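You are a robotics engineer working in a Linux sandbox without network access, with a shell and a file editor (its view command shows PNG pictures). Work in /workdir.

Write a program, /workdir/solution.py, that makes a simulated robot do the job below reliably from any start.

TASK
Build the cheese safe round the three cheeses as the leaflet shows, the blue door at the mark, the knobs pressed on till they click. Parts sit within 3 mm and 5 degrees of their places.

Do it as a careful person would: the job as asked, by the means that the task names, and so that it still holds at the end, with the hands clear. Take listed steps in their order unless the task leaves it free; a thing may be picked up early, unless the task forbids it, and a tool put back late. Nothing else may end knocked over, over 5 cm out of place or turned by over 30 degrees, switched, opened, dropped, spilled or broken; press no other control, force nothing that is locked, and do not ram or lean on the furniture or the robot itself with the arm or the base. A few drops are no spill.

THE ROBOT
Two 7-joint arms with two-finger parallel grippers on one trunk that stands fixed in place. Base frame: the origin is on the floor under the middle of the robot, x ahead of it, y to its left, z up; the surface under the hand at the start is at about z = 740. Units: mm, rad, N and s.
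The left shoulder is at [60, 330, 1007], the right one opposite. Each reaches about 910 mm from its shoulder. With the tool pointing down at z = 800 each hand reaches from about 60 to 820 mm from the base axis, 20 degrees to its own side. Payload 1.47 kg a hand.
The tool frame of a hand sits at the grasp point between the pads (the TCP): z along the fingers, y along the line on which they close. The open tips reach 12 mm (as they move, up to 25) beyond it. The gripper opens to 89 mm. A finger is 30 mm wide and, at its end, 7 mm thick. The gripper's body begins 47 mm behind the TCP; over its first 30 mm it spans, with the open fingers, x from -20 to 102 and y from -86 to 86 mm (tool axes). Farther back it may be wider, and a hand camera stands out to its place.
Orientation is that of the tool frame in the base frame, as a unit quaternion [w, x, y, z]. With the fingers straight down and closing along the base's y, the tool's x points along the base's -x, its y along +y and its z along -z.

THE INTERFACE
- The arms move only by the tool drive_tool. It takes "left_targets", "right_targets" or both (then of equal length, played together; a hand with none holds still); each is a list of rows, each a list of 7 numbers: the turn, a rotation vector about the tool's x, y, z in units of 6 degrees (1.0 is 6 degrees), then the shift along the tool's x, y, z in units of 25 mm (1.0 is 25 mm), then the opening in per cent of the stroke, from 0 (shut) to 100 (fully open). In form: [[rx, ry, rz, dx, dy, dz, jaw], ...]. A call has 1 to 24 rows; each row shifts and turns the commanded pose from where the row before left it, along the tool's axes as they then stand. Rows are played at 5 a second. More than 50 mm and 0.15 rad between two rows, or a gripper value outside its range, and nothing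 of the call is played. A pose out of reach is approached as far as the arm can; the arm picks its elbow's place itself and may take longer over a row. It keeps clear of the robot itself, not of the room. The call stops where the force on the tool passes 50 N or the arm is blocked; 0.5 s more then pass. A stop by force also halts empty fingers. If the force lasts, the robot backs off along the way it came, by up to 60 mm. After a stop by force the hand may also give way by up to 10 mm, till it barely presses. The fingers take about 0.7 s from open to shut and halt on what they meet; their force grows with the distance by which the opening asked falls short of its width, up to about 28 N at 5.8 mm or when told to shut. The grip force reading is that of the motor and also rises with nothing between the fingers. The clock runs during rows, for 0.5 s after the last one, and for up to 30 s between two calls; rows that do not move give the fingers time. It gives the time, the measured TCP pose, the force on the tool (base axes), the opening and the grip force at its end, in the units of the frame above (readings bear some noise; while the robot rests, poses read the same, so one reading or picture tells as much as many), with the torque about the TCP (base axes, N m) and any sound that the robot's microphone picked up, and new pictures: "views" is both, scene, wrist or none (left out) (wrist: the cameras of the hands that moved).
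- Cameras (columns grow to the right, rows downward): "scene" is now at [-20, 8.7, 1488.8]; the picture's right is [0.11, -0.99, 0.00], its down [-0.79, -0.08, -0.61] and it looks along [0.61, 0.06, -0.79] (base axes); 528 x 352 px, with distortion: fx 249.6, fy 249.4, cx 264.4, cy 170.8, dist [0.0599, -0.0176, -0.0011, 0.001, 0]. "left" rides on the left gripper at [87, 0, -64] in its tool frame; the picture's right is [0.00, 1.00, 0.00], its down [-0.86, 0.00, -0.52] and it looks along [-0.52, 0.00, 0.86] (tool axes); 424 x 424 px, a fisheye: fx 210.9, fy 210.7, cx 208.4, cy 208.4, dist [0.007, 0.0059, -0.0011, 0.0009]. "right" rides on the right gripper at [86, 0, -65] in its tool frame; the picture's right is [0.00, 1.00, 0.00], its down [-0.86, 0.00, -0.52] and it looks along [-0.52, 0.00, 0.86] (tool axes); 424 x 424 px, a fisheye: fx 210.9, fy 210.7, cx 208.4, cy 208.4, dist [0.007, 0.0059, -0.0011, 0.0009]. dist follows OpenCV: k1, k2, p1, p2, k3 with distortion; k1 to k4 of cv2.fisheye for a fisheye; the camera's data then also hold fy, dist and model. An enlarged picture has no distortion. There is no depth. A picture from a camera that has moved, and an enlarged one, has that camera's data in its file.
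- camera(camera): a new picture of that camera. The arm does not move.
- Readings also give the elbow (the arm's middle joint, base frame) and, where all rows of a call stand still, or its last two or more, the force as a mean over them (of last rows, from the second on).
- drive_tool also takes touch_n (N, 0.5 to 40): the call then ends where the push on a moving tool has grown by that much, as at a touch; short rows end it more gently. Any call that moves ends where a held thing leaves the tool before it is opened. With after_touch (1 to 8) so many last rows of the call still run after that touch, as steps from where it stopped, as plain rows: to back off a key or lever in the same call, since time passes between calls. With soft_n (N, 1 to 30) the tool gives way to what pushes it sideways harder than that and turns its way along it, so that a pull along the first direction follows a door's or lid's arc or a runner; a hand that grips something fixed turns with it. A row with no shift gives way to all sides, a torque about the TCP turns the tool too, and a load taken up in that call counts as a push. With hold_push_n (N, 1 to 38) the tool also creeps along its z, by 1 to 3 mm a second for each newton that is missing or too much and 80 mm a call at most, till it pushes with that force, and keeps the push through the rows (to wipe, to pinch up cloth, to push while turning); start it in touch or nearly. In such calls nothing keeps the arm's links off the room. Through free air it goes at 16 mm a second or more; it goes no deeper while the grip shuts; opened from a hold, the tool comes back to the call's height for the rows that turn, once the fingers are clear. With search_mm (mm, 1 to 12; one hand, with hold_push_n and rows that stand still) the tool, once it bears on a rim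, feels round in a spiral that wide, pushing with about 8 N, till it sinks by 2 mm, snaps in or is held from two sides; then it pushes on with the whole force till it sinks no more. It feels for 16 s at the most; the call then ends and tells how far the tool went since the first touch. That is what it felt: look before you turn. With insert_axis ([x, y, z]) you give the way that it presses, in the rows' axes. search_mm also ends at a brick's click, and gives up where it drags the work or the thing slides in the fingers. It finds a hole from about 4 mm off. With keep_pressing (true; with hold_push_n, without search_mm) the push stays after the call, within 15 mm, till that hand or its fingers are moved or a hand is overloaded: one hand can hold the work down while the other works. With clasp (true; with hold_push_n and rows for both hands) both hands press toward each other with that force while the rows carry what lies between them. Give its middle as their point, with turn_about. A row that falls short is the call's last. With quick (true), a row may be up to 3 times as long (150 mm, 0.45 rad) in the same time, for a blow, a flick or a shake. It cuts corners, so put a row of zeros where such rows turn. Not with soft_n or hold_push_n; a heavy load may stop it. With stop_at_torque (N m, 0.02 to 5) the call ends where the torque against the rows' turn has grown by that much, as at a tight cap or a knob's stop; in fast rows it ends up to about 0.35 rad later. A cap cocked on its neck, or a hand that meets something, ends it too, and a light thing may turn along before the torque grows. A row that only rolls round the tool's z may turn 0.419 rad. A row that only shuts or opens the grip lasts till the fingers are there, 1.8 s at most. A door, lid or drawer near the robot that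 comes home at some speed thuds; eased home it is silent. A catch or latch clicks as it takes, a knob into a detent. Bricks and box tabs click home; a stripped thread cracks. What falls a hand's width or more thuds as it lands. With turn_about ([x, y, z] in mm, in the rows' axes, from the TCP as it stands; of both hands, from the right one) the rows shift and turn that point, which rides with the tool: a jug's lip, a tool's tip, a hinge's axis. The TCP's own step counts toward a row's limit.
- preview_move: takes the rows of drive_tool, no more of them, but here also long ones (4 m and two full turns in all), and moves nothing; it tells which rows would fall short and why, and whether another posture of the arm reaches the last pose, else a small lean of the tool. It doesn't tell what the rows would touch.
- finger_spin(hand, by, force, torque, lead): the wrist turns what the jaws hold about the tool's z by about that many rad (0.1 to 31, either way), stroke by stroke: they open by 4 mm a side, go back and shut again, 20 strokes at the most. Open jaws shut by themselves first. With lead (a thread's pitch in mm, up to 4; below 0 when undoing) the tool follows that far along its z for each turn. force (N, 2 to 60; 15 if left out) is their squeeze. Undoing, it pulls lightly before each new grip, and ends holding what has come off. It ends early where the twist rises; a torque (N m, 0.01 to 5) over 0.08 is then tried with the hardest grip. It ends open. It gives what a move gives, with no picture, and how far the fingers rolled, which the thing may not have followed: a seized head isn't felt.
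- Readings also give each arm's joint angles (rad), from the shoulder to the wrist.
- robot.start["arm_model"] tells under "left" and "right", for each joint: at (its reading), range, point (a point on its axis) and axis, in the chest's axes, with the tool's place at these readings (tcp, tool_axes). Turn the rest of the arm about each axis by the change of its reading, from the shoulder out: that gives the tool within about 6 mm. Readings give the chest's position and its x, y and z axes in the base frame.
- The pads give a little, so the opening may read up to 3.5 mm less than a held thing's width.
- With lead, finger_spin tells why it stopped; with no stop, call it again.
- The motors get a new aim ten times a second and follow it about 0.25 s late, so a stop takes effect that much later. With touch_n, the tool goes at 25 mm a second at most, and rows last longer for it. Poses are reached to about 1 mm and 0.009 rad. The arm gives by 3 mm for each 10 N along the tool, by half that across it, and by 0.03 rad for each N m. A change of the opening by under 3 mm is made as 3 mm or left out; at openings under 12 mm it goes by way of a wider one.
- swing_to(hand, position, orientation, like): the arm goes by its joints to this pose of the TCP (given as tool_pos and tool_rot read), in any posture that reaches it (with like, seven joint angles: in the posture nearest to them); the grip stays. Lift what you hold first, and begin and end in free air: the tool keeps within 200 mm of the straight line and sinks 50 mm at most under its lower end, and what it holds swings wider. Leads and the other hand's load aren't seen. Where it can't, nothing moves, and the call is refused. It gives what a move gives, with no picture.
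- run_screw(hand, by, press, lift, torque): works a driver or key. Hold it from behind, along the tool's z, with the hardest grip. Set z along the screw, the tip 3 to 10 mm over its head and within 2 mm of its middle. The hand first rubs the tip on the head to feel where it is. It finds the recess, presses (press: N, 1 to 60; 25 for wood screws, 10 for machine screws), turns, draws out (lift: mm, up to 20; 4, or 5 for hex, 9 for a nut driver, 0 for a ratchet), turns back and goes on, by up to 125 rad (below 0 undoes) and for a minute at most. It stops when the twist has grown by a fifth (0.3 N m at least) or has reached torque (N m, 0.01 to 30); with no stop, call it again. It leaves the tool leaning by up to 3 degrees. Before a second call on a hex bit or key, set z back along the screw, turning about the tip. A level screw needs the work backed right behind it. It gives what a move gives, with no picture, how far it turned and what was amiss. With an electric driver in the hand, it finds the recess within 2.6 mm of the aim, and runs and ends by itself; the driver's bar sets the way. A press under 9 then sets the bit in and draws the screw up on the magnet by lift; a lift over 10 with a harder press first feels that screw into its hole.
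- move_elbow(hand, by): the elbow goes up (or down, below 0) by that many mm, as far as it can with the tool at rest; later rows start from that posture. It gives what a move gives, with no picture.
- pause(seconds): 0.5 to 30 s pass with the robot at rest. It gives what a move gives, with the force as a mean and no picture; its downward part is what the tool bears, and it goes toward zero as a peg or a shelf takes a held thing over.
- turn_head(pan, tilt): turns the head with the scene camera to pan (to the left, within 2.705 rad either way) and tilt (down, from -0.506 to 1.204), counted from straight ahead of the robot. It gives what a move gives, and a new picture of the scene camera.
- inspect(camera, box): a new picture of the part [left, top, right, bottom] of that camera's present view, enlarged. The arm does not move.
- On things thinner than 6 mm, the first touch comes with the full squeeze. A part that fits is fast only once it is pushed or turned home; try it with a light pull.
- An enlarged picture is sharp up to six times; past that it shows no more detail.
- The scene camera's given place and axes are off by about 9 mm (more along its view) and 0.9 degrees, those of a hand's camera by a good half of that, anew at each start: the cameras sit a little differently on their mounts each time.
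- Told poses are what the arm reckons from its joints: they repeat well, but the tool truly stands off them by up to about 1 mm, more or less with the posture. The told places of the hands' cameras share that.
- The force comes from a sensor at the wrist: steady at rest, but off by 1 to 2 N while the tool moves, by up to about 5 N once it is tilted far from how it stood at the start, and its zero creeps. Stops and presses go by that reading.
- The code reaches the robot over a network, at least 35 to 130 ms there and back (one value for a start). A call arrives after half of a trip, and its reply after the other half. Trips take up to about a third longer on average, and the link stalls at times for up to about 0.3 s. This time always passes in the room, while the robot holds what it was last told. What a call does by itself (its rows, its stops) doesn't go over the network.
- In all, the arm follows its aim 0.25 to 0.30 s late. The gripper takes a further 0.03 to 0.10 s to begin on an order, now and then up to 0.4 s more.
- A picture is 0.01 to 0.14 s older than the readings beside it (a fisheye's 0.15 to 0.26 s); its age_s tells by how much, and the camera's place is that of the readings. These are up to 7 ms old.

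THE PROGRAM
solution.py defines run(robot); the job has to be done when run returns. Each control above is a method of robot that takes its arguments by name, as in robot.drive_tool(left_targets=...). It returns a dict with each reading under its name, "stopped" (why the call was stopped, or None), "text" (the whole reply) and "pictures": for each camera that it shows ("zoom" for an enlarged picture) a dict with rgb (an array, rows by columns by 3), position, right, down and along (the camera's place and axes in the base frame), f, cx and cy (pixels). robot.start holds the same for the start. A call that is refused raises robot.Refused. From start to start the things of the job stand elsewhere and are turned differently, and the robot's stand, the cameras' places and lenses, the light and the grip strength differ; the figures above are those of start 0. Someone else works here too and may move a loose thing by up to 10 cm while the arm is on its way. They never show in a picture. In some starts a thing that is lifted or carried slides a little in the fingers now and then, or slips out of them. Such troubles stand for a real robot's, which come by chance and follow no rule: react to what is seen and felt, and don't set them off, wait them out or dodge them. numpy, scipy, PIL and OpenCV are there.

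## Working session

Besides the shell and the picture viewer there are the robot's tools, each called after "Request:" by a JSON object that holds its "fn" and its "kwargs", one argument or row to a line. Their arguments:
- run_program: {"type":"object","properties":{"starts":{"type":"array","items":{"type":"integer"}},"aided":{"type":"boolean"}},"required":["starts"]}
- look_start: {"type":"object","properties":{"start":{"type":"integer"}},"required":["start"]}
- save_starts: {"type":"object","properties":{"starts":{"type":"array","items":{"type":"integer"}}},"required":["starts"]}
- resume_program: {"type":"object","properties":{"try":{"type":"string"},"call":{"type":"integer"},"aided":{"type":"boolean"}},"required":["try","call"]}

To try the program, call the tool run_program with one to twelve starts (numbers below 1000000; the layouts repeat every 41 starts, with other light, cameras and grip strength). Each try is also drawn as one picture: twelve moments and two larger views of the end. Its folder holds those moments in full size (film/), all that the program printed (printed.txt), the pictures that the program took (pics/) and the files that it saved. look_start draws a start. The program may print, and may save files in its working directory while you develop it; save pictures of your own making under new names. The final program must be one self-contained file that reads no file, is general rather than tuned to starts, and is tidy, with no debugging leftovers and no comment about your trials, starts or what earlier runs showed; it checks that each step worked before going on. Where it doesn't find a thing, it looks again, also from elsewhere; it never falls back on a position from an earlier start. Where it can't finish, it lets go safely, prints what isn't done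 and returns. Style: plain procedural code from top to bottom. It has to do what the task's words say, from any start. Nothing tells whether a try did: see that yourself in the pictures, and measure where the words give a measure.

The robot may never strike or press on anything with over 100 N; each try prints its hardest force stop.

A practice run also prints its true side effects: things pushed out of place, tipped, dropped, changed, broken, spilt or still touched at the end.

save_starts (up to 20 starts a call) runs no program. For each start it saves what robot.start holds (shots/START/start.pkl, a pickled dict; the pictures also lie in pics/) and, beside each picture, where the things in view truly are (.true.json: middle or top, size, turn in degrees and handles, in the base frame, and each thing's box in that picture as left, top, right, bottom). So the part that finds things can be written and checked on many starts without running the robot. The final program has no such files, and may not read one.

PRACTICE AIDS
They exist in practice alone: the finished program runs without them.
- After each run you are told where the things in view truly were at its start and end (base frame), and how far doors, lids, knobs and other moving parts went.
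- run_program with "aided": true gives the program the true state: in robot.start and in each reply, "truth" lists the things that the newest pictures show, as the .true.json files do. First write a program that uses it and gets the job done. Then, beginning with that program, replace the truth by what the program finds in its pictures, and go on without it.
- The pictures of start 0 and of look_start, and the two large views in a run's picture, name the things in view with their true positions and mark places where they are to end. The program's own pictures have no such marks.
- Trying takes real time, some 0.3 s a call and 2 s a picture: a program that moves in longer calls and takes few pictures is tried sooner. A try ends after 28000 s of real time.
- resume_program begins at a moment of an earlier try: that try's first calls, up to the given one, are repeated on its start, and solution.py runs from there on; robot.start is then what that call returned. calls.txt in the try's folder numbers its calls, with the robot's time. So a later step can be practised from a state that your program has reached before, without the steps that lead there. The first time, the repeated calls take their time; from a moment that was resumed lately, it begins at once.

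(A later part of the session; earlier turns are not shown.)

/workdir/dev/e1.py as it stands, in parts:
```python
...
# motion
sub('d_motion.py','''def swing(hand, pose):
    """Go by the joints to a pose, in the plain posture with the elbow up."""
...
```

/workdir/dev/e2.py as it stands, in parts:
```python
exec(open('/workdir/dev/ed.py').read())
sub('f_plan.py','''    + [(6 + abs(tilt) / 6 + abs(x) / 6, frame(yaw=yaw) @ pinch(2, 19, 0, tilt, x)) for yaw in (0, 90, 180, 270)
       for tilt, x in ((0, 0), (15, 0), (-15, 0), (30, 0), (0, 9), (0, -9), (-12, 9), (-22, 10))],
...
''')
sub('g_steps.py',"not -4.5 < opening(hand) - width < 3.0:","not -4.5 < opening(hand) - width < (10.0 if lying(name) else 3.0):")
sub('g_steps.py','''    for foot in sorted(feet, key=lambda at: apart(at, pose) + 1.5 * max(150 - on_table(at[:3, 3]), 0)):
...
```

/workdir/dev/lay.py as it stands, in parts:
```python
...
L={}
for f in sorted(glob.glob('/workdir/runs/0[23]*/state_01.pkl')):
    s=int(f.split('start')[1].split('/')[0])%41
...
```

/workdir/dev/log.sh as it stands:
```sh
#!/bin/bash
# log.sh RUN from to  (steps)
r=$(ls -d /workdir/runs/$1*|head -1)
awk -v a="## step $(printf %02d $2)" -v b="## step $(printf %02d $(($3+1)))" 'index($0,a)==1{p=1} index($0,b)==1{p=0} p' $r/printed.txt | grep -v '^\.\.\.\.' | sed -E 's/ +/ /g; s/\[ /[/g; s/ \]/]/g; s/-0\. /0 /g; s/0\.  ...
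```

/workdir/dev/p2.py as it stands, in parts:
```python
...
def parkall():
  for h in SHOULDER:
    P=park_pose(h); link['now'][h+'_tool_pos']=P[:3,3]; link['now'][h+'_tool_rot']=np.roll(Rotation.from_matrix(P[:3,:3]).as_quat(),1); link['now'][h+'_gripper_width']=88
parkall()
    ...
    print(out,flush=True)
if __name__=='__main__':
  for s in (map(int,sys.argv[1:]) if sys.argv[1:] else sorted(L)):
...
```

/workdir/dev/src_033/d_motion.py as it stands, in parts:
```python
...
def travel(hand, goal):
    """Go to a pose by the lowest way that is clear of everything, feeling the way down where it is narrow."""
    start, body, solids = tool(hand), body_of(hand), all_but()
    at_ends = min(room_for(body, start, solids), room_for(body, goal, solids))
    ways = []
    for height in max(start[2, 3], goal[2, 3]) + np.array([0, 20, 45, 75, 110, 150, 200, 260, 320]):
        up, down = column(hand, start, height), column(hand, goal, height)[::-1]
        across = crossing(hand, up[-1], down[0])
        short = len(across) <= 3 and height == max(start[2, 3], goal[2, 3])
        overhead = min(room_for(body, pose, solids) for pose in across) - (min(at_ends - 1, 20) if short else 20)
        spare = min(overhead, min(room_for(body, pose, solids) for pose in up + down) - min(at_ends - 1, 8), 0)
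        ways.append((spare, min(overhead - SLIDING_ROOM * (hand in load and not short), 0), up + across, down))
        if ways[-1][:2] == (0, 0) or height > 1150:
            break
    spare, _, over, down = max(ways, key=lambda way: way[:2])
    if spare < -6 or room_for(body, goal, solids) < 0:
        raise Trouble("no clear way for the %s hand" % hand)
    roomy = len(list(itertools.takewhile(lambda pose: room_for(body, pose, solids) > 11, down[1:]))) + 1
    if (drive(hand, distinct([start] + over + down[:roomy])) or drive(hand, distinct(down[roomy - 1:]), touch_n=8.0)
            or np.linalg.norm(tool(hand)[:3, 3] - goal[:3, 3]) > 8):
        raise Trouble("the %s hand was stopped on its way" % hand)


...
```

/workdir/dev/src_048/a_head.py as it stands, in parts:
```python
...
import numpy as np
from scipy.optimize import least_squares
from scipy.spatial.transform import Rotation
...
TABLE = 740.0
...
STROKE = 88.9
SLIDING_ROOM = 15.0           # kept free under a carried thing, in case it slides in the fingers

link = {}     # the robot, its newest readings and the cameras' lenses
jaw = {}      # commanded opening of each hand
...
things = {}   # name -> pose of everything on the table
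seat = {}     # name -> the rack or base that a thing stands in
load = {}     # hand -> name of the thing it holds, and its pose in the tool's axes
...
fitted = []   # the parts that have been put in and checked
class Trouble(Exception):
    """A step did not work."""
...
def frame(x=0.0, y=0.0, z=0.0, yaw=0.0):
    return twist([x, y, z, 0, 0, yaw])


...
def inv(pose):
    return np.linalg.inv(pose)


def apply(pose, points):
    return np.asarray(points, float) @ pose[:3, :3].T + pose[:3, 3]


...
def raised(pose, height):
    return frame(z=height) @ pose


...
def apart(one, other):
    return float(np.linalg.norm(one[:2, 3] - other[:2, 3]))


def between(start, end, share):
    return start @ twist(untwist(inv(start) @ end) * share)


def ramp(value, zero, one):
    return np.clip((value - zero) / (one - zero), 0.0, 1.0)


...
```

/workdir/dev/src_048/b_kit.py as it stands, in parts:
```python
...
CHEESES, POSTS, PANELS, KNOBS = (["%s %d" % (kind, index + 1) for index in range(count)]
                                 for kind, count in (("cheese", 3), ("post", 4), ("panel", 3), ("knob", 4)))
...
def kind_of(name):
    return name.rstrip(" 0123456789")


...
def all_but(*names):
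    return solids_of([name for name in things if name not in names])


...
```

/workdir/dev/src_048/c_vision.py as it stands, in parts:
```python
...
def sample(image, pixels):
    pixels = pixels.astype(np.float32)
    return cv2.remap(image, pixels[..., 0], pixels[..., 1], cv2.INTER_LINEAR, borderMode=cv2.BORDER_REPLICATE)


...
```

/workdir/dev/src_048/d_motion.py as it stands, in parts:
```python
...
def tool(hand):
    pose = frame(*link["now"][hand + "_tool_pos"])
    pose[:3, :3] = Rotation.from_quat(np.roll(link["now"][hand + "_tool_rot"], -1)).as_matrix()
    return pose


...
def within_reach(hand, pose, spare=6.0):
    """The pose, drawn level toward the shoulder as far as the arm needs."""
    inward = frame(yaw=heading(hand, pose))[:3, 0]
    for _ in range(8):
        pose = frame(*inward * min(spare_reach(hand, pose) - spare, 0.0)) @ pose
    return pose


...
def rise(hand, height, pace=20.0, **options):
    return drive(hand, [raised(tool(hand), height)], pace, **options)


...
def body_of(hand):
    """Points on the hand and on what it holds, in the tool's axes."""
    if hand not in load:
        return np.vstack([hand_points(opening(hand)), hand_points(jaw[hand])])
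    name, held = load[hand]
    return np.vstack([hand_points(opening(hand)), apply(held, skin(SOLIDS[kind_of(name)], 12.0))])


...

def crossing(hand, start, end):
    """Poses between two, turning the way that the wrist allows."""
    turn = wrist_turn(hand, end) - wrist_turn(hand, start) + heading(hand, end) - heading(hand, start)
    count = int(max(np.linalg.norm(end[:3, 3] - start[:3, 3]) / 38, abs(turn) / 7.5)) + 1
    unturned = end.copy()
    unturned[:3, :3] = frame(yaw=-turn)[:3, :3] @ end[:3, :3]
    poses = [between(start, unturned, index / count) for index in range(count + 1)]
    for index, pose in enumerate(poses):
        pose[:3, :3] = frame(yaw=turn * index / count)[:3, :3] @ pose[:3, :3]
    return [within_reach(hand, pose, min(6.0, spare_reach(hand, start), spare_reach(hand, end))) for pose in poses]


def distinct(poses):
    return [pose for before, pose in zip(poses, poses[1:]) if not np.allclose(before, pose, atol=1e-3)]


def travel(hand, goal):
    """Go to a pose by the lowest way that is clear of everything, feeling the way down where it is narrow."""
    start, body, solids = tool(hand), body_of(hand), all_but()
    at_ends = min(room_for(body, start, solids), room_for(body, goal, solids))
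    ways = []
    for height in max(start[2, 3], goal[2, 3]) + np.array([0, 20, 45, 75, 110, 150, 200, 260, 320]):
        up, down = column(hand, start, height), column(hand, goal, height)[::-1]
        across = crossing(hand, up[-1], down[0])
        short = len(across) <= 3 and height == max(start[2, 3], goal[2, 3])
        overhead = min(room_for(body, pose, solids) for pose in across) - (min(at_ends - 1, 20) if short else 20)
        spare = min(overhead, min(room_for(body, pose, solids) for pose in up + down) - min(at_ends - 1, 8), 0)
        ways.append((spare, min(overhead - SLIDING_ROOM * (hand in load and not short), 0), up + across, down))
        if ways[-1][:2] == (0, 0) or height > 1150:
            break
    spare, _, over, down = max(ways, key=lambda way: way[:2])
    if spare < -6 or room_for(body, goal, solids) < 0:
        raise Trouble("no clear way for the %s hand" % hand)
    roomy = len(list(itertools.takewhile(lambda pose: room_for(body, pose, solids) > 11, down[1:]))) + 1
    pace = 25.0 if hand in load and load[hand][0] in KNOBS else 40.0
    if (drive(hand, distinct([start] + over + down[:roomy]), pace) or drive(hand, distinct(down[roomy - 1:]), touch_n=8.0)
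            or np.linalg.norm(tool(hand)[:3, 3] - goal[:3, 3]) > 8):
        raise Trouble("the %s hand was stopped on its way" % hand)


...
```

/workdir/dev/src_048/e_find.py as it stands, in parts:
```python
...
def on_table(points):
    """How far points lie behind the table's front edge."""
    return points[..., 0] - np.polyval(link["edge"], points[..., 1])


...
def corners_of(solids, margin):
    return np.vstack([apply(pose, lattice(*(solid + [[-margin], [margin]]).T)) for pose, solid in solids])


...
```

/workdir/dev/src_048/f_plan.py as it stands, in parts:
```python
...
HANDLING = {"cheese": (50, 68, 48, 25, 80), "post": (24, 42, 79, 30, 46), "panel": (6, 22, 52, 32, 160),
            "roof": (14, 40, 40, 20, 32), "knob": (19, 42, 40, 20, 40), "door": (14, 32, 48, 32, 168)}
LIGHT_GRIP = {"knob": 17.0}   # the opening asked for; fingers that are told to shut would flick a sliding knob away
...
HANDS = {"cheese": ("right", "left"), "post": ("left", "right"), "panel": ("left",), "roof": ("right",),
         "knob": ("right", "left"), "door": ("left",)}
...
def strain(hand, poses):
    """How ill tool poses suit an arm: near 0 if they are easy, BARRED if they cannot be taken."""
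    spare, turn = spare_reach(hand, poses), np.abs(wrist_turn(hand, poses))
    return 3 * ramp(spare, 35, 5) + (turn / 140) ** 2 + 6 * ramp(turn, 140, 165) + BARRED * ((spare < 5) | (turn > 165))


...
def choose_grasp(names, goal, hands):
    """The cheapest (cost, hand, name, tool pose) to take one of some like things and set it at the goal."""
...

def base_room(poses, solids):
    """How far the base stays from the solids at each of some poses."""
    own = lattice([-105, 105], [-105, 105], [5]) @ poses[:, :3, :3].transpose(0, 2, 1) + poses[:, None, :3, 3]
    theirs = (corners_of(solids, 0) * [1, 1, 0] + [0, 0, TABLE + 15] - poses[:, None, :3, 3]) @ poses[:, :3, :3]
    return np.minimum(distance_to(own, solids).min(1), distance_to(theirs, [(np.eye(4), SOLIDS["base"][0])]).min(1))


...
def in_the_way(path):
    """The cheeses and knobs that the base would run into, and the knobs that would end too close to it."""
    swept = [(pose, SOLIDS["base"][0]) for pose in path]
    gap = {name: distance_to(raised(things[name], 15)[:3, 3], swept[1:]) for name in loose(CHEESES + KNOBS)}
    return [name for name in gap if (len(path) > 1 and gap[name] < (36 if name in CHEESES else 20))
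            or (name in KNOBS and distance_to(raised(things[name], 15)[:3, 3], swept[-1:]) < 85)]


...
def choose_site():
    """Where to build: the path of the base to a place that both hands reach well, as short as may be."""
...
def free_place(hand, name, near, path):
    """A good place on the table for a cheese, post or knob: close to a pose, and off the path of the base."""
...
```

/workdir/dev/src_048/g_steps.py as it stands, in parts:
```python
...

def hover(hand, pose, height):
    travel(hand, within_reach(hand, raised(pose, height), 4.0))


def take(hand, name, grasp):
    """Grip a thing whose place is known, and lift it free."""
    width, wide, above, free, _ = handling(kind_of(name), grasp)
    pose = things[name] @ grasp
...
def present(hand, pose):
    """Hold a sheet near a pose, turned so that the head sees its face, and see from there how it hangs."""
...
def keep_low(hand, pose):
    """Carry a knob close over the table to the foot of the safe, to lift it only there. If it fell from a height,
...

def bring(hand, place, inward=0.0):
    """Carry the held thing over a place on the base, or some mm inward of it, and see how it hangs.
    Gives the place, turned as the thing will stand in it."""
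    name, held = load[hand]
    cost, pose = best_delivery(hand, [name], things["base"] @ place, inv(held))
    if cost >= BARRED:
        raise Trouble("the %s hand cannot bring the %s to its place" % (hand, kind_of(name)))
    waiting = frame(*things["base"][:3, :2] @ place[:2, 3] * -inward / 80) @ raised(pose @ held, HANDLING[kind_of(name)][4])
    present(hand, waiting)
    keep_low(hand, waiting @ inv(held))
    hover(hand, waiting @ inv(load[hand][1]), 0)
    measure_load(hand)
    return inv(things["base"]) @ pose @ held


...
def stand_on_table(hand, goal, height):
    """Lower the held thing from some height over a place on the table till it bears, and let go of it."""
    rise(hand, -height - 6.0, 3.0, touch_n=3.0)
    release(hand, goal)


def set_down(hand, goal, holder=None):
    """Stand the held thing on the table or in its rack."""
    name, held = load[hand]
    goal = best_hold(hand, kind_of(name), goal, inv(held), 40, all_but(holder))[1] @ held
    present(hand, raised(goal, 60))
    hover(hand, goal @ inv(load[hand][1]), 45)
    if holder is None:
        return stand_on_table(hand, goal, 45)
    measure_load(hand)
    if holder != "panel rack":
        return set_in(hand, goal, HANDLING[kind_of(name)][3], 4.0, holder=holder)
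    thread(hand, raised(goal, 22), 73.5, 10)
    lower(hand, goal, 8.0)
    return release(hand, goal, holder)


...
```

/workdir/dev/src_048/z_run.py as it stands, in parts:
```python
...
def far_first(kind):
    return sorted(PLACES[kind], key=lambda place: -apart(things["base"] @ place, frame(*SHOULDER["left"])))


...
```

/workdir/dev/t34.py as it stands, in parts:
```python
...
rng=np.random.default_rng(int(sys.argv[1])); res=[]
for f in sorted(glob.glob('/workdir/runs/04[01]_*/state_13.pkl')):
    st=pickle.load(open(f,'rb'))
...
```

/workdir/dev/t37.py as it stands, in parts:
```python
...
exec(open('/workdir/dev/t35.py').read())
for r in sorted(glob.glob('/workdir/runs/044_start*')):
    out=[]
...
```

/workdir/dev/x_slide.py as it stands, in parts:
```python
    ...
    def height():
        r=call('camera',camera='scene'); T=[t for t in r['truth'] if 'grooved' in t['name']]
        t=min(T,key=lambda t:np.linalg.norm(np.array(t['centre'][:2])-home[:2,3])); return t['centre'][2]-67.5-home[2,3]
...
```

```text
..........................................................................................................................................................................................................................................................................................................................................................................................................................
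.......................................................................................................................................................................................................................................................................................................................................................................................................................................................................................................................................................................................................................................................................................................................................................................................................................................................................................................................................................................................................................................
.......................................................................................................................................................................................................................................................................................................................................................................................................................................................................................................................................................................................................................................................................................................................................................................................................................................................................................................................................................................................................................................
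== end 991.4 real 1936 fitted 16 troubles [(443, 'the knob slipped out of the fingers')]

start 50: the program ran to its end; ended at 664 s after 279 calls; force stops 0; side effects: cs knob on the floor; picture: runs/048_start50/film.png
truly, at the start (base frame, mm): cheese safe base middle [733.0, -3.0, 757.0], turned 41.0 degrees; small round cheese middle [462.0, -101.0, 758.0], turned -40.0 degrees; small round cheese middle [541.0, -326.0, 758.0], turned -147.0 degrees; small round cheese middle [654.0, -511.0, 758.0], turned -124.0 degrees; grooved post middle [561.0, 382.0, 831.0], turned -96.0 degrees; grooved post middle [554.0, 323.0, 831.0], turned -96.0 degrees; grooved post middle [547.0, 263.0, 831.0], turned 84.0 degrees; grooved post middle [540.0, 203.0, 831.0], turned -6.0 degrees; gauze panel middle [656.0, 321.0, 810.0], turned -108.0 degrees; gauze panel middle [696.0, 308.0, 810.0], turned -108.0 degrees; gauze panel middle [736.0, 295.0, 810.0], turned -108.0 degrees; sliding door panel middle [778.0, 281.0, 829.0], turned -108.0 degrees; cheese safe roof middle [729.0, -335.0, 757.0], turned -5.0 degrees; post knob middle [493.0, -36.0, 750.0], turned -147.0 degrees; post knob middle [512.0, 132.0, 750.0], turned 36.0 degrees; post knob middle [554.0, 39.0, 750.0], turned 16.0 degrees
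truly, at the end (base frame, mm): cheese safe base middle [733.0, -3.0, 757.0], turned 41.0 degrees; small round cheese middle [462.0, -101.0, 758.0], turned -40.0 degrees; small round cheese middle [541.0, -326.0, 758.0], turned -147.0 degrees; small round cheese middle [654.0, -511.0, 758.0], turned -124.0 degrees; grooved post middle [561.0, 382.0, 831.0], turned -96.0 degrees; grooved post middle [554.0, 323.0, 831.0], turned -96.0 degrees; grooved post middle [547.0, 263.0, 831.0], turned 84.0 degrees; grooved post middle [540.0, 203.0, 831.0], turned -6.0 degrees; gauze panel middle [656.0, 321.0, 810.0], turned -108.0 degrees; gauze panel middle [696.0, 308.0, 810.0], turned -108.0 degrees; gauze panel middle [736.0, 295.0, 810.0], turned -108.0 degrees; sliding door panel middle [778.0, 281.0, 829.0], turned -108.0 degrees; cheese safe roof middle [729.0, -335.0, 757.0], turned -5.0 degrees; post knob middle [512.0, 132.0, 750.0], turned 36.0 degrees; post knob middle [554.0, 39.0, 750.0], turned 16.0 degrees; post knob middle [552.0, -179.0, 750.0], turned -103.0 degrees
.....................................................................................................................
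.......................................................................................................................................................................................................................................................................................................................................................................................................................................................................................................................................................................................................................................................................................................................................................................................................................................................................................................................................................................................................................................
.......................................................................................................................................................................................................................................................................................................................................................................................................................................................................................................................................................................................................................................................................................................................................................................................................................................................................................................................................................................................................................................
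== end 663.6 real 1173 fitted 0 troubles [(42, 'the knob slipped out of the fingers'), (58, 'the knob is not where it was'), (104, 'the knob is not where it was'), (140, 'the knob is not seen'), (157, 'the knob is not where it was'), (190, 'the knob is not where it was'), (226, 'the knob is not seen'), (243, 'the knob is not where it was'), (276, 'the knob is not where it was')]

start 52: the program ran to its end; ended at 1545 s after 878 calls; force stops 0; side effects: cs knob on the floor; picture: runs/048_start52/film.png
truly, at the start (base frame, mm): cheese safe base middle [671.0, -34.0, 757.0], turned -171.0 degrees; small round cheese middle [480.0, -140.0, 758.0], turned 72.0 degrees; small round cheese middle [407.0, -295.0, 758.0], turned -98.0 degrees; small round cheese middle [473.0, -381.0, 758.0], turned -66.0 degrees; grooved post middle [493.0, 345.0, 831.0], turned -102.0 degrees; grooved post middle [481.0, 286.0, 831.0], turned -102.0 degrees; grooved post middle [469.0, 227.0, 831.0], turned 78.0 degrees; grooved post middle [456.0, 169.0, 831.0], turned -12.0 degrees; gauze panel middle [614.0, 188.0, 810.0], turned -89.0 degrees; gauze panel middle [656.0, 189.0, 810.0], turned -89.0 degrees; gauze panel middle [698.0, 190.0, 810.0], turned -89.0 degrees; sliding door panel middle [742.0, 191.0, 829.0], turned -89.0 degrees; cheese safe roof middle [649.0, -318.0, 757.0], turned 102.0 degrees; post knob middle [404.0, 42.0, 750.0], turned 80.0 degrees; post knob middle [476.0, 34.0, 750.0], turned 132.0 degrees; post knob middle [394.0, -79.0, 750.0], turned -75.0 degrees
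truly, at the end (base frame, mm): cheese safe base middle [479.0, -39.0, 757.0], turned -180.0 degrees; small round cheese middle [443.0, -8.0, 788.0], turned -111.0 degrees; grooved post middle [399.0, -119.0, 838.0], turned 0.0 degrees; grooved post middle [398.0, 41.0, 837.0], turned -90.0 degrees; grooved post middle [560.0, -119.0, 837.0], turned 90.0 degrees; grooved post middle [559.0, 42.0, 838.0], turned -180.0 degrees; gauze panel middle [480.0, -120.0, 834.0], turned 0.0 degrees; gauze panel middle [399.0, -39.0, 834.0], turned -90.0 degrees; sliding door panel middle [740.0, 191.0, 829.0], turned -89.0 degrees; cheese safe roof middle [479.0, -40.0, 917.0], turned -180.0 degrees; post knob middle [396.0, -123.0, 921.0], turned -100.0 degrees; post knob middle [564.0, -123.0, 921.0], turned -62.0 degrees; post knob middle [562.0, 45.0, 921.0], turned 91.0 degrees
......................................................
.......................................................................................................................................................................................................................................................................................................................................................................................................................................................................................................................................................................................................................................................................................................................................................................................................................................................................................................................................................................................................................................
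.......................................................................................................................................................................................................................................................................................................................................................................................................................................................................................................................................................................................................................................................................................................................................................................................................................................................................................................................................................................................................................................
== end 1544.7 real 2692 fitted 14 troubles [(448, 'the knob slipped out of the fingers'), (519, 'the knob slipped out of the fingers'), (583, 'the knob slipped out of the fingers'), (619, 'the knob slipped out of the fingers'), (654, 'the knob is not seen'), (691, 'the knob is not seen'), (728, 'the knob is not seen'), (765, 'the knob is not seen'), (802, 'the knob is not seen'), (839, 'the knob is not seen'), (876, 'the knob is not seen')]
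```

```bash
cd /workdir; for s in 50 52 10 57; do echo "=== $s"; grep -E "@@|!!|stand_up|heard" runs/048_start$s/printed.txt | grep -v "snap" | cut -c1-250 | awk '/not seen|no hand|not where/{n++; if(n>2) next} {print}' | head -24; done
```

```text
=== 50
@@ layout 9 [('cheese', 'travel', 300, 0)]
  [41] pause t=91.7 stopped=None ['heard: thud, thud']
!! [42] t=93.0 TROUBLE ('the knob slipped out of the fingers',) in check_load < drive < travel < hover < set_down < place_base
@@ found [('knob 2', [842.0, -14.0, 770.0])]
!! [58] t=129.6 TROUBLE ('the knob is not where it was',) in locate < pick_up < place_base < persist < persist < build
@@ found [('knob 2', [741.0, 109.0, 770.0])]
!! [104] t=237.0 TROUBLE ('the knob is not where it was',) in locate < pick_up < place_base < persist < persist < build
@@ found [('knob 2', [843.0, -14.0, 770.0])]
@@ found [('knob 2', [741.0, 109.0, 770.0])]
@@ found [('knob 2', [843.0, -14.0, 770.0])]
@@ found [('knob 2', [741.0, 109.0, 770.0])]
=== 52
@@ layout 11 [('knob', 'travel', 100, 100)]
@@ inject knob travel 100 100 at [ 495. -194.  970.] goal [ 564. -123.  910.] base [480. -39.]
  [447] drive_tool t=750.4 stopped=None ['heard: thud']
!! [448] t=751.4 TROUBLE ('the knob slipped out of the fingers',) in check_load < drive < travel < hover < bring < put_knob
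@@ truth knob [([608, -517, 750], 0), ([452, -551, 750], 0), ([494, -199, 750], 0)]
@@ found [('knob 1', [495.0, -198.0, 740.0])]
  [517] drive_tool t=866.0 stopped=stopped in row 17 (right hand): the held thing left the tool; the commanded pose is now the measured one ['heard: thud']
!! [519] t=868.1 TROUBLE ('the knob slipped out of the fingers',) in check_load < drive < travel < hover < bring < put_knob
@@ found [('knob 3', [474.0, -183.0, 740.0])]
  [553] stand_up t=936.1 ['right'] ->  pos [ 472.1 -255.1  816.9] F [-0.1 -0.3  0.1] w 41.6 g 0.1 [-0.17  0.09  0.34  2.43 -0.05  0.62 -1.57]
  [581] drive_tool t=982.0 stopped=stopped in row 10 (right hand): the held thing left the tool; the commanded pose is now the measured one ['heard: thud']
!! [583] t=984.2 TROUBLE ('the knob slipped out of the fingers',) in check_load < drive < travel < keep_low < bring < put_knob
@@ found [('knob 4', [399.0, -543.0, 740.0])]
  [608] stand_up t=1026.0 ['right'] ->  pos [ 449.9 -542.1  817.2] F [-0.4  0.2  0.2] w 42.0 g 0.0 [-0.66  0.16  0.16  2.33 -0.04  0.65 -1.57]
  [617] drive_tool t=1041.9 stopped=stopped in row 3 (right hand): the held thing left the tool; the commanded pose is now the measured one ['heard: thud']
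  [618] pause t=1043.0 stopped=None ['heard: thud']
!! [619] t=1044.0 TROUBLE ('the knob slipped out of the fingers',) in check_load < drive < travel < keep_low < bring < put_knob
!! [654] t=1109.5 TROUBLE ('the knob is not seen',) in search < look_again < look_again < persist < persist < build
!! [691] t=1180.9 TROUBLE ('the knob is not seen',) in search < look_again < look_again < persist < persist < build
=== 10
@@ layout 10 [('post', 'travel', 60, 0), ('knob', 'travel', 45, 150), ('knob', 'travel', 400, 190)]
@@ inject post travel 60 0 at [571.  52. 966.] goal [589.  11. 770.] base [510.  95.]
  [134] drive_tool t=262.9 stopped=None ['heard: thud']
!! [135] t=264.1 TROUBLE ('the post slipped out of the fingers',) in check_load < drive < travel < hover < bring < put_post
@@ truth post [([668, 110, 768], 104), ([383, 426, 831], 0), ([368, 368, 831], 0), ([353, 310, 831], 0), ([336, 84, 750], 0), ([673, -237, 750], 0), ([296, 1, 750], 0)]
@@ found [('post 1', [731.0, 140.0, 752.0])]
@@ fallen post 151 (array([610.9,  75.9, 787. ]), array([ 0.83,  0.49, -0.26]), 'truth-belief [ 0.99  0.79 -1.67]')
@@ fallen post 155 (array([607.9,  74.3, 773.7]), array([ 0.85,  0.5 , -0.14]), 'truth-belief [2.56 1.79 4.13]')
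  [165] stand_up t=326.4 ['left'] ->  pos [519.9 549.1 859.6] F [ 0.1  0.6 -0.4] w 42.1 g 0.1 [ 0.3   0.14 -0.65  2.48  0.63  0.04 -0.5 ]
@@ fallen post 168 (array([470.2, 525.5, 752. ]), array([ 0.9 ,  0.43, -0.  ]), 'truth-belief [ 0.9  -0.54  0.  ]')
  [178] stand_up t=356.4 ['left'] ->  pos [520.1 568.9 954.7] F [-0.3  1.1 -0.3] w 42.1 g 0.0 [ 0.2   0.23 -0.73  1.86  0.17  1.12 -1.73]
@@ fallen post 182 (array([528.4, 552.5, 756. ]), array([0., 0., 1.]), 'truth-belief [ 1.57  0.53 -0.5 ]')
@@ fallen post 185 (array([528. , 552.8, 756. ]), array([0., 0., 1.]), 'truth-belief [ 2.01  0.21 -0.5 ]')
@@ inject knob travel 45 150 at [453.  -7. 970.] goal [424.  13. 910.] base [511.  94.]
  [605] drive_tool t=964.4 stopped=None ['heard: thud']
!! [606] t=965.6 TROUBLE ('the knob slipped out of the fingers',) in check_load < drive < travel < hover < bring < put_knob
@@ truth knob [([599, 176, 921], 0), ([673, -237, 750], 0), ([593, 7, 921], 0)]
@@ found [('knob 2', [480.0, -30.0, 740.0])]
  [638] stand_up t=1033.1 ['right'] ->  pos [ 496.2 -109.8  820.4] F [ 0.3 -0.7 -1.2] w 42.5 g 0.0 [-0.18  0.6   0.67  1.78 -0.16  1.2   0.56]
  [652] stand_up t=1066.0 ['right'] ->  pos [ 487.6 -132.9  816.4] F [ 0.4 -0.3 -1.1] w 41.8 g 0.1 [-0.29  0.31  0.73  2.22 -0.31  0.71 -1.38]
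@@ inject knob travel 400 190 at [ 481. -120.  935.] goal [424.  13. 910.] base [511.  94.]
  [660] drive_tool t=1081.9 stopped=None ['heard: thud']
!! [661] t=1083.0 TROUBLE ('the knob slipped out of the fingers',) in check_load < drive < travel < hover < bring < put_knob
@@ truth knob [([599, 176, 921], 0), ([673, -237, 750], 0), ([593, 7, 921], 0)]
=== 57
@@ layout 16 [('cheese', 'travel', 120, 0), ('knob', 'travel', 400, 190), ('knob', 'travel', 20, 150)]
@@ inject cheese travel 120 0 at [484. -37. 850.] goal [536.  61. 770.] base [501.  94.]
  [64] drive_tool t=160.1 stopped=None ['heard: thud']
!! [65] t=161.5 TROUBLE ('the cheese slipped out of the fingers',) in check_load < drive < travel < hover < bring < put_cheese
@@ truth cheese [([332, -165, 758], 0), ([331, -256, 758], 0), ([479, -48, 758], 0)]
@@ found [('cheese 2', [480.0, -48.0, 740.0])]
!! [425] t=727.9 TROUBLE ('the knob is not where it was',) in locate < pick_up < install < persist < persist < build
@@ found []
@@ inject knob travel 400 190 at [ 500. -107.  931.] goal [594.  20. 910.] base [501.  94.]
  [445] drive_tool t=766.5 stopped=None ['heard: thud']
!! [446] t=767.8 TROUBLE ('the knob slipped out of the fingers',) in check_load < drive < travel < hover < bring < put_knob
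@@ truth knob [([385, -129, 750], 0), ([335, -24, 750], 0), ([280, -13, 750], 0)]
@@ found [('knob 3', [462.0, -27.0, 740.0])]
!! [458] t=776.8 TROUBLE ('no hand can take a knob to its place',) in pick_up < install < persist < persist < build < run
@@ found [('knob 3', [462.0, -27.0, 740.0])]
@@ found [('knob 3', [462.0, -27.0, 740.0])]
@@ found [('knob 3', [462.0, -27.0, 740.0])]
@@ found [('knob 3', [462.0, -27.0, 740.0])]
@@ found [('knob 3', [462.0, -27.0, 740.0])]
@@ found [('knob 3', [462.0, -27.0, 740.0])]
```

```bash
cd /workdir; W=220 dev/log.sh 048_start50 2 2 | grep -v "fit#" | head -12; sed -n 34,46p runs/048_start50/calls.txt | cut -c1-260; cat dev/low.py
```

```text
## step 02 place_base
 site [600 10.] from [732.37 -3.74] turn 34 strain [22.08] ['knob 1', 'knob 2', 'knob 3', 'knob 4']
 [21] grasp cost 1.2 right knob 1 at [495. 3. 740.] tilt 0
 [27] set_jaw t=68.2 ['right', 17.0] -> pos [495.9 4.3 767.6] F [0.6 0.1 -0.3] w 18.9 g 16.8 
 [31] set_jaw t=78.3 ['right', 42.0] -> pos [551.8 -180 766.6] F [0 0.5 -0.2] w 41.6 g 0.1 
 [32] grasp cost 0.7 right knob 2 at [492. -36. 740.] tilt 0
 [38] set_jaw t=87.5 ['right', 17.0] -> pos [493. -35.6 767.1] F [0.2 0.3 -0.1] w 18.5 g 17.7 
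 [40] drive_tool t=90.6 stopped=stopped in row 8 (right hand): the held thing left the tool; the commanded pose is now the measured one []
 [41] pause t=91.7 stopped=None ['heard: thud, thud']
 [42] set_jaw t=93.0 ['right', 42.0] -> pos [509.4 -90.4 857.] F [-0.1 0.3 0.] w 42.0 g 0.1 
!! [42] t=93.0 TROUBLE ('the knob slipped out of the fingers',) in check_load < drive < travel < hover < set_down < place_base
@@ found [('knob 2', [842.0, -14.0, 770.0])]
34 82.9 s pause
35 83.0 s inspect
36 84.2 s drive_tool
37 86.5 s drive_tool
38 87.5 s drive_tool
39 88.6 s drive_tool
40 90.6 s drive_tool
41 91.7 s pause
42 93.0 s drive_tool
43 98.6 s drive_tool
44 100.0 s drive_tool
45 101.8 s swing_to
46 103.0 s turn_head
exec(open('/workdir/dev/off.py').read())
import re
ims=[]
for a in sys.argv[1:]:
    m=re.match(r'(\d+)s(\d+)@(\d+)(\w*)',a); r=f'/workdir/runs/0{m[1]}_start{m[2]}'
    L=[l for l in open(r+'/printed.txt') if l.strip().startswith(f'[{m[3]}]') and '#' in l and m[4] in l.replace(' ','')]
    def val(l): return float(re.search(r'(share|merit) ([\d.-]+)',l)[2])
    l=max(L,key=val) if m[4] else L[0]; print(a,re.sub(' +',' ',l.strip())[:150])
    im=np.array(Image.open(f"{r}/fit{int(re.search(r'#(\d+)',l)[1]):03d}.jpg")); im=cv2.resize(im,None,fx=530/im.shape[0],fy=530/im.shape[0],interpolation=cv2.INTER_AREA)[:,:640]
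    ims.append(im)
save(ims,3)
```

```bash
cd /workdir; cat dev/p2.py; cat > dev/t38.py <<'E'
# offline: heights of knob carries
import sys; A=sys.argv[1:]; sys.argv=sys.argv[:1]
exec(open('/workdir/dev/off.py').read())
exec(open('/workdir/src/z_run.py').read())
PATH=[]
def put_tool(hand,T): link['now'].update({hand+'_tool_pos':T[:3,3].copy(),hand+'_tool_rot':np.roll(Rotation.from_matrix(T[:3,:3]).as_quat(),1)})
def drive(hand,poses,pace=40.0,**o):
    for p in poses:
        if hand in load:
            a=tool(hand); n=int(np.linalg.norm(p[:3,3]-a[:3,3])/pace)+1
            for i in range(n): PATH.append((between(a,p,(i+1)/n)@load[hand][1])[:3,3])
        put_tool(hand,p)
def call(*a,**k): pass
def measure_load(h): pass
def state(f):
    st=pickle.load(open(f,'rb'))
    for k in('link','jaw','mount','things','seat','load'): globals()[k].clear(); globals()[k].update(st[k])
    fitted[:]=st['fitted']
def grab(names,goal,hands):
    c,hand,name,pose=choose_grasp(names,goal,hands); link['at work']=hand
    put_tool(hand,pose); load[hand]=name,inv(pose)@things.pop(name); link['now'][hand+'_gripper_width']=19; jaw[hand]=17; PATH.clear(); rise(hand,HANDLING['knob'][3],10.0); return hand,name
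def report():
    P=np.array(PATH); loc=apply(inv(things['base']),P); over=(np.abs(loc[:,:2]).max(1)<100)&('roof' in fitted); h=P[:,2]-TABLE-170*over
    return '%d/%d/%d'%((h[~over]>30).sum(),(h[~over]>100).sum(),h.max())
if __name__=='__main__':
  for r in sorted(glob.glob('/workdir/runs/044_start*')+glob.glob('/workdir/runs/048_start*')):
    out=[]; t=time.time()
    state(r+'/state_01.pkl'); path=choose_site()
    for name in in_the_way(path):
        goal=free_place('right',name,things[name],path)
        if name in KNOBS:
            hand,name=grab([name],goal,('right',)); stand_on_table=lambda h,g,z:load.clear(); set_down(hand,goal); out.append(report())
        things[name]=goal
    out.append('|'); t=time.time()
    if glob.glob(r+'/state_13.pkl'):
        state(r+'/state_13.pkl')
        for place in far_first('knob'):
            hand,name=grab([k for k in KNOBS if k not in fitted],things['base']@place,HANDS['knob']); bring(hand,place,32.0); out.append(report()); load.clear(); things[name]=things['base']@place; seat[name]='base'; fitted.append(name)
    print(r[-11:],' '.join(out),'%.1fs'%(time.time()-t),flush=True)
E
timeout 550 python dev/t38.py
```

```text
# offline planner over known layouts, optionally perturbed; reports any part without a grasp
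exec(open('/workdir/dev/off.py').read())
link['now']={}; link['at work']='right'
def parkall():
  for h in SHOULDER:
    P=park_pose(h); link['now'][h+'_tool_pos']=P[:3,3]; link['now'][h+'_tool_rot']=np.roll(Rotation.from_matrix(P[:3,:3]).as_quat(),1); link['now'][h+'_gripper_width']=88
parkall()
L=pickle.load(open('/workdir/dev/layouts.pkl','rb'))
def desc(c,h,n,pose):
    if h is None: return 'NONE'
    g=inv(things[n])@pose
    return f"{c:.0f}"+(h[0] if h not in HANDS[kind_of(n)][:1] else '')+('E' if by_ends(n,g) else '')+('X' if kind_of(n)=='panel' and abs(g[0,3])>20 else '')
def plan(tag):
    link['at work']='right'; t=time.time()
    b=things['base']; path=choose_site(); t=time.time()-t; site=path[-1]; bl=in_the_way(path)
    g=sliding_grip(path) if len(path)>1 else (0,None,None)
    out=f"{tag} site {site[:2,3].round()} yaw {yaw_of(site):.0f} turn {wrap(yaw_of(site)-yaw_of(b)):.0f} strain {site_strain(site[None])[0]:.1f} slide {g[0]:.1f} {g[1]} {g[2]} blk {len(bl)} {t:.0f}s |"
    for n in bl: things[n]=free_place('right',n,things[n],path)
    things['base']=site
    for names in (CHEESES,POSTS,PANELS,['roof'],KNOBS,['door']):
        kind=kind_of(names[0]); todo=list(names); out+=' '+kind[:2]+':'
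        for p in sorted(PLACES[kind],key=lambda place:-apart(site@place,frame(*SHOULDER['left']))):
            if kind=='post':
                keepp={n:things[n] for n in todo}; rs=[]
                for q in (0,90,180,270):
                    for n in todo: things[n]=keepp[n]@frame(yaw=q)
                    r=choose_grasp(todo,site@p,HANDS[kind]); rs.append((r[0],desc(*r),r))
                things.update(keepp); _,d,r=max(rs,key=lambda x:x[0]); out+=' '+d
            else:
                r=choose_grasp(todo,site@p,HANDS[kind]); out+=' '+desc(*r)
            n=r[2] or todo[0]; todo.remove(n); things[n]=site@p; seat[n]='base'; fitted.append(n); link['at work']=r[1] or link['at work']
    print(out,flush=True)
if __name__=='__main__':
  for s in (map(int,sys.argv[1:]) if sys.argv[1:] else sorted(L)):
    things.clear(); seat.clear(); fitted.clear(); things.update(L[s][0]); seat.update(L[s][1]); link['edge']=L[s][2]
    plan(s)
044_start20 42/35/120 22/0/90 34/0/90 38/0/90 | 19/15/230 17/13/230 49/36/210 46/34/230 3.0s
044_start21 20/0/90 24/0/90 | 18/14/230 36/24/230 17/13/230 34/22/230 3.2s
044_start22 24/0/90 32/0/90 46/39/120 | 0.0s
044_start23 25/0/65 28/21/120 36/29/120 | 18/14/230 19/15/230 41/29/230 40/28/230 3.8s
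044_start24 12/0/45 28/0/90 19/0/65 | 18/14/230 33/21/230 18/14/230 44/32/230 3.0s
044_start25 42/34/155 30/23/120 26/0/90 | 18/14/230 30/13/230 44/32/230 41/29/230 3.5s
044_start26 32/0/90 30/0/90 15/0/65 44/37/120 | 0.0s
044_start27 26/0/90 17/0/65 18/11/120 | 34/22/230 42/30/230 19/15/230 16/11/210 4.3s
044_start28 30/0/90 40/0/90 | 38/26/230 18/13/210 48/36/230 50/38/230 3.9s
044_start29 33/0/65 34/0/90 30/0/90 46/0/90 | 47/35/230 48/36/230 48/36/230 50/38/230 3.7s
044_start30 24/17/120 42/35/120 36/0/90 34/0/90 | 0.0s
044_start31 19/0/65 17/0/65 19/0/65 | 32/19/210 34/22/230 17/13/230 34/22/230 3.1s
/048_start1 26/19/120 17/0/65 | 18/13/210 17/13/230 34/22/230 34/22/230 3.4s
048_start10 31/0/65 23/0/65 3/0/45 | 41/29/230 16/12/230 60/48/280 50/38/230 4.7s
048_start19 18/0/90 7/0/65 | 36/24/230 20/16/230 38/26/230 17/12/210 4.2s
/048_start2 11/0/65 24/0/90 30/0/90 | 0.0s
/048_start3 15/0/65 27/0/65 | 18/14/230 36/24/230 26/13/230 38/26/230 3.7s
048_start45 32/0/90 38/31/120 32/0/90 30/0/90 | 49/37/230 48/36/230 48/36/230 52/40/230 3.4s
048_start48 11/0/65 17/0/65 32/0/90 40/0/90 | 31/18/210 31/19/230 45/32/210 48/36/230 3.1s
/048_start5 15/0/65 26/0/90 48/40/155 16/0/65 | 18/14/230 42/30/230 18/14/230 46/34/230 4.0s
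048_start50 15/0/65 18/0/90 48/40/155 15/0/65 | 0.0s
048_start52 28/0/90 32/0/90 38/0/90 38/0/90 | 43/31/230 44/32/230 47/35/230 46/34/230 3.5s
048_start57 15/0/65 11/0/65 24/0/90 | 19/15/230 43/31/230 16/12/230 46/34/230 4.9s
048_start59 38/30/155 24/0/90 | 36/24/230 42/30/230 36/24/230 38/26/230 4.3s
```

```bash
cd /workdir; cat > /tmp/e5.py <<'E'
import sys; sys.path.insert(0,'dev')
from ed import *
sub('a_head.py','''from scipy.optimize''','''from scipy.ndimage import maximum_filter1d
from scipy.optimize''')
sub('a_head.py','''SLIDING_ROOM = 15.0           # kept free under a carried thing, in case it slides in the fingers
''','''SLIDING_ROOM = 15.0           # kept free under a carried thing, in case it slides in the fingers
KNOB_LIFT = 10.0              # how high a knob is carried over what is below it
''')
sub('d_motion.py','def crossing(hand, start, end):','def crossing(hand, start, end, gap=38.0):')
sub('d_motion.py','np.linalg.norm(end[:3, 3] - start[:3, 3]) / 38, abs(turn) / 7.5)','apart(end, start) / gap, abs(turn) / 7.5)')
sub('d_motion.py','''    pace = 25.0 if hand in load and load[hand][0] in KNOBS else 40.0
    if (drive(hand, distinct([start] + over + down[:roomy]), pace) or''','''    if (drive(hand, distinct([start] + over + down[:roomy])) or''')
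sub('f_plan.py','"knob": (19, 42, 40, 20, 40)','"knob": (19, 42, 40, KNOB_LIFT, 40)')
sub('f_plan.py','''def base_room(''','''def cells(points):
    return points[..., 1::-1] / 4 + [200, 0]


def relief():
    """A map of the heights of all things, in cells of 4 mm."""
    heights = np.full((300, 400), TABLE, np.float32)
    for corners in sorted((corners_of([solid], 0) for solid in all_but()), key=lambda points: points[:, 2].max()):
        cv2.fillConvexPoly(heights, cv2.convexHull(np.rint(cells(corners)).astype(np.int32)), corners[:, 2].max())
    return heights


def low_way(hand, goal):
    """Poses that take a knob close over the table and the roof, since it would roll far if it slipped out at a
    height. Where it has to go up, that is well behind the table's edge, yet not behind the safe, where no hand reaches."""
    start, body, ground = tool(hand), body_of(hand), relief()
    widened = cv2.dilate(ground, cv2.getStructuringElement(cv2.MORPH_ELLIPSE, (9, 9)))
    straight, aside = np.array(crossing(hand, start, goal, 20.0)), np.cross((goal - start)[:3, 3], [0, 0, 1])
    best = (np.inf, None)
    for corner, bend in itertools.product((0.25, 0.5, 0.75), np.linspace(-0.4, 0.4, 17)):
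        way = straight.copy()
        way[:, :3, 3] += np.outer(np.interp(np.linspace(0, 1, len(way)), (0, corner, 1), (0, bend, 0)), aside)
        points = body @ way[:, :3, :3].transpose(0, 2, 1) + way[:, None, :3, 3]
        way[:, 2, 3] = maximum_filter1d(way[:, 2, 3] + (sample(widened, cells(points)) - points[..., 2]).max(1), 3) + KNOB_LIFT
        knob = (way @ load[hand][1])[:, :3, 3]
        risk = ramp(knob[:, 2] - sample(ground, cells(knob[None]))[0], 15, 100) + ramp(on_table(knob), 40, 10)
        risk *= 1 + 2 * ramp(on_table(knob), 200, 60) + ramp(knob[:, 0] - things["base"][0, 3], 0, 100)
        cost = (risk[1:] + risk[:-1] + 0.2) @ np.linalg.norm(np.diff(knob, axis=0), axis=1) + 20 * strain(hand, way).max()
        best = min(best, (cost, way), key=lambda option: option[0])
    return distinct([start, *(within_reach(hand, pose, 2.0) for pose in best[1]), goal])


def base_room(''')
func('g_steps.py','hover','''def hover(hand, pose, height):
    goal = within_reach(hand, raised(pose, height), 4.0)
    if hand not in load or load[hand][0] not in KNOBS:
        travel(hand, goal)
    elif drive(hand, low_way(hand, goal), 36.0):
        raise Trouble("the %s hand was stopped on its way" % hand)
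''')
func('g_steps.py','keep_low','')
sub('g_steps.py','''def bring(hand, place, inward=0.0):
    """Carry the held thing over a place on the base, or some mm inward of it, and see how it hangs.
''','''def bring(hand, place, inward=0.0):
    """Carry the held thing over a place on the base, or some mm inward of it, and see how it hangs.
''')
sub('g_steps.py','''    waiting = frame(*things["base"][:3, :2] @ place[:2, 3] * -inward / 80) @ raised(pose @ held, HANDLING[kind_of(name)][4])
    present(hand, waiting)
    keep_low(hand, waiting @ inv(held))
''','''    height = KNOB_LIFT + 6 if name in KNOBS else HANDLING[kind_of(name)][4]
    waiting = frame(*things["base"][:3, :2] @ place[:2, 3] * -inward / 80) @ raised(pose @ held, height)
    present(hand, waiting)
''')
sub('g_steps.py','''    present(hand, raised(goal, 60))
    hover(hand, goal @ inv(load[hand][1]), 45)
    if holder is None:
        return stand_on_table(hand, goal, 45)
''','''    height = KNOB_LIFT if name in KNOBS else 45
    present(hand, raised(goal, 60))
    hover(hand, goal @ inv(load[hand][1]), height)
    if holder is None:
        return stand_on_table(hand, goal, height)
''')
E
python /tmp/e5.py; cat > /tmp/ed.py <<'E'
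s=open('dev/t38.py').read()
s=s.replace("return '%d/%d/%d'%((h[~over]>30).sum(),(h[~over]>100).sum(),h.max())","WAYS.append((P,relief())); h=P[:,2]-sample(relief(),cells(P[None]))[0]; return '%d:%d/%d/%d'%(len(P),(h>30).sum(),(h>100).sum(),h.max())").replace("PATH=[]","PATH=[]; WAYS=[]")
s+='''  pickle.dump(WAYS,open('/tmp/ways.pkl','wb'))
'''
open('dev/t38.py','w').write(s)
E
python /tmp/ed.py; timeout 570 python dev/t38.py
```

```text
044_start20 32:0/0/28 16:0/0/20 29:7/0/35 32:3/0/31 | 22:9/7/191 35:11/6/201 32:8/6/180 36:16/6/180 2.1s
044_start21 18:5/0/40 20:5/0/46 | 15:8/6/180 17:10/6/180 20:13/6/180 23:14/6/180 2.2s
044_start22 20:0/0/20 27:5/0/40 41:19/0/71 | 0.0s
044_start23 22:6/0/40 21:6/0/40 27:5/0/40 | 17:9/7/188 25:16/6/201 23:8/6/180 30:15/6/180 2.1s
044_start24 11:0/0/10 28:6/0/31 18:0/0/28 | 16:8/6/180 20:11/6/201 17:8/5/180 34:14/6/180 2.0s
044_start25 33:7/0/97 22:9/0/46 21:0/0/20 | 20:11/9/180 27:13/4/180 26:10/6/180 31:15/6/180 2.0s
044_start26 26:3/0/31 25:2/0/37 12:0/0/10 35:8/0/40 | 0.0s
044_start27 20:4/0/37 16:5/0/37 8:0/0/10 | 17:7/5/191 32:8/5/180 22:15/7/180 14:7/5/180 2.6s
044_start28 25:5/0/40 33:6/0/40 | 20:12/6/180 16:8/5/180 30:9/7/188 35:9/6/180 2.5s
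044_start29 30:8/0/31 28:0/0/28 25:5/0/31 42:9/0/67 | 30:9/7/180 36:15/6/180 32:8/6/180 38:14/7/180 2.2s
044_start30 16:5/0/31 33:14/0/46 30:16/0/43 28:4/0/31 | 0.0s
044_start31 19:5/0/40 14:4/0/31 17:4/0/31 | 16:8/6/180 23:9/7/180 16:9/6/180 24:14/6/180 2.1s
/048_start1 18:6/0/40 17:6/0/40 | 16:7/5/180 21:9/7/180 19:8/5/188 23:15/7/184 2.4s
048_start10 30:7/0/40 21:0/0/22 3:0/0/10 | 20:11/8/180 19:12/5/180 24:8/6/180 33:11/6/198 2.3s
048_start19 15:0/0/12 6:0/0/10 | 20:8/6/180 20:10/4/180 17:9/7/180 16:8/6/180 2.4s
/048_start2 9:0/0/10 19:4/0/31 25:4/0/31 | 0.0s
/048_start3 13:0/0/10 25:7/0/34 | 23:15/6/180 21:9/7/180 22:8/5/191 28:17/7/180 2.0s
048_start45 26:4/0/31 29:0/0/20 26:5/0/31 28:10/0/46 | 26:8/6/180 28:9/7/180 35:10/7/186 36:8/6/180 1.8s
048_start48 10:0/0/10 18:5/0/40 26:4/0/31 33:4/0/31 | 15:8/6/180 21:9/7/180 29:8/6/180 37:15/6/201 2.0s
/048_start5 14:5/0/40 21:4/0/31 38:9/0/87 15:0/0/10 | 15:8/6/180 33:15/7/201 19:11/7/180 37:18/7/201 2.3s
048_start50 13:3/0/31 16:0/0/28 38:16/0/87 13:0/0/10 | 0.0s
048_start52 23:7/0/46 25:0/0/20 32:0/0/20 32:4/0/31 | 31:8/6/191 33:8/4/180 30:9/7/186 36:14/6/180 2.1s
048_start57 15:4/0/31 9:0/0/30 20:0/0/20 | 20:12/6/191 23:15/7/191 15:8/6/191 36:13/7/193 2.9s
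048_start59 27:8/0/71 21:3/0/31 | 20:12/6/180 21:14/6/180 20:8/5/188 27:8/5/180 2.5s
```

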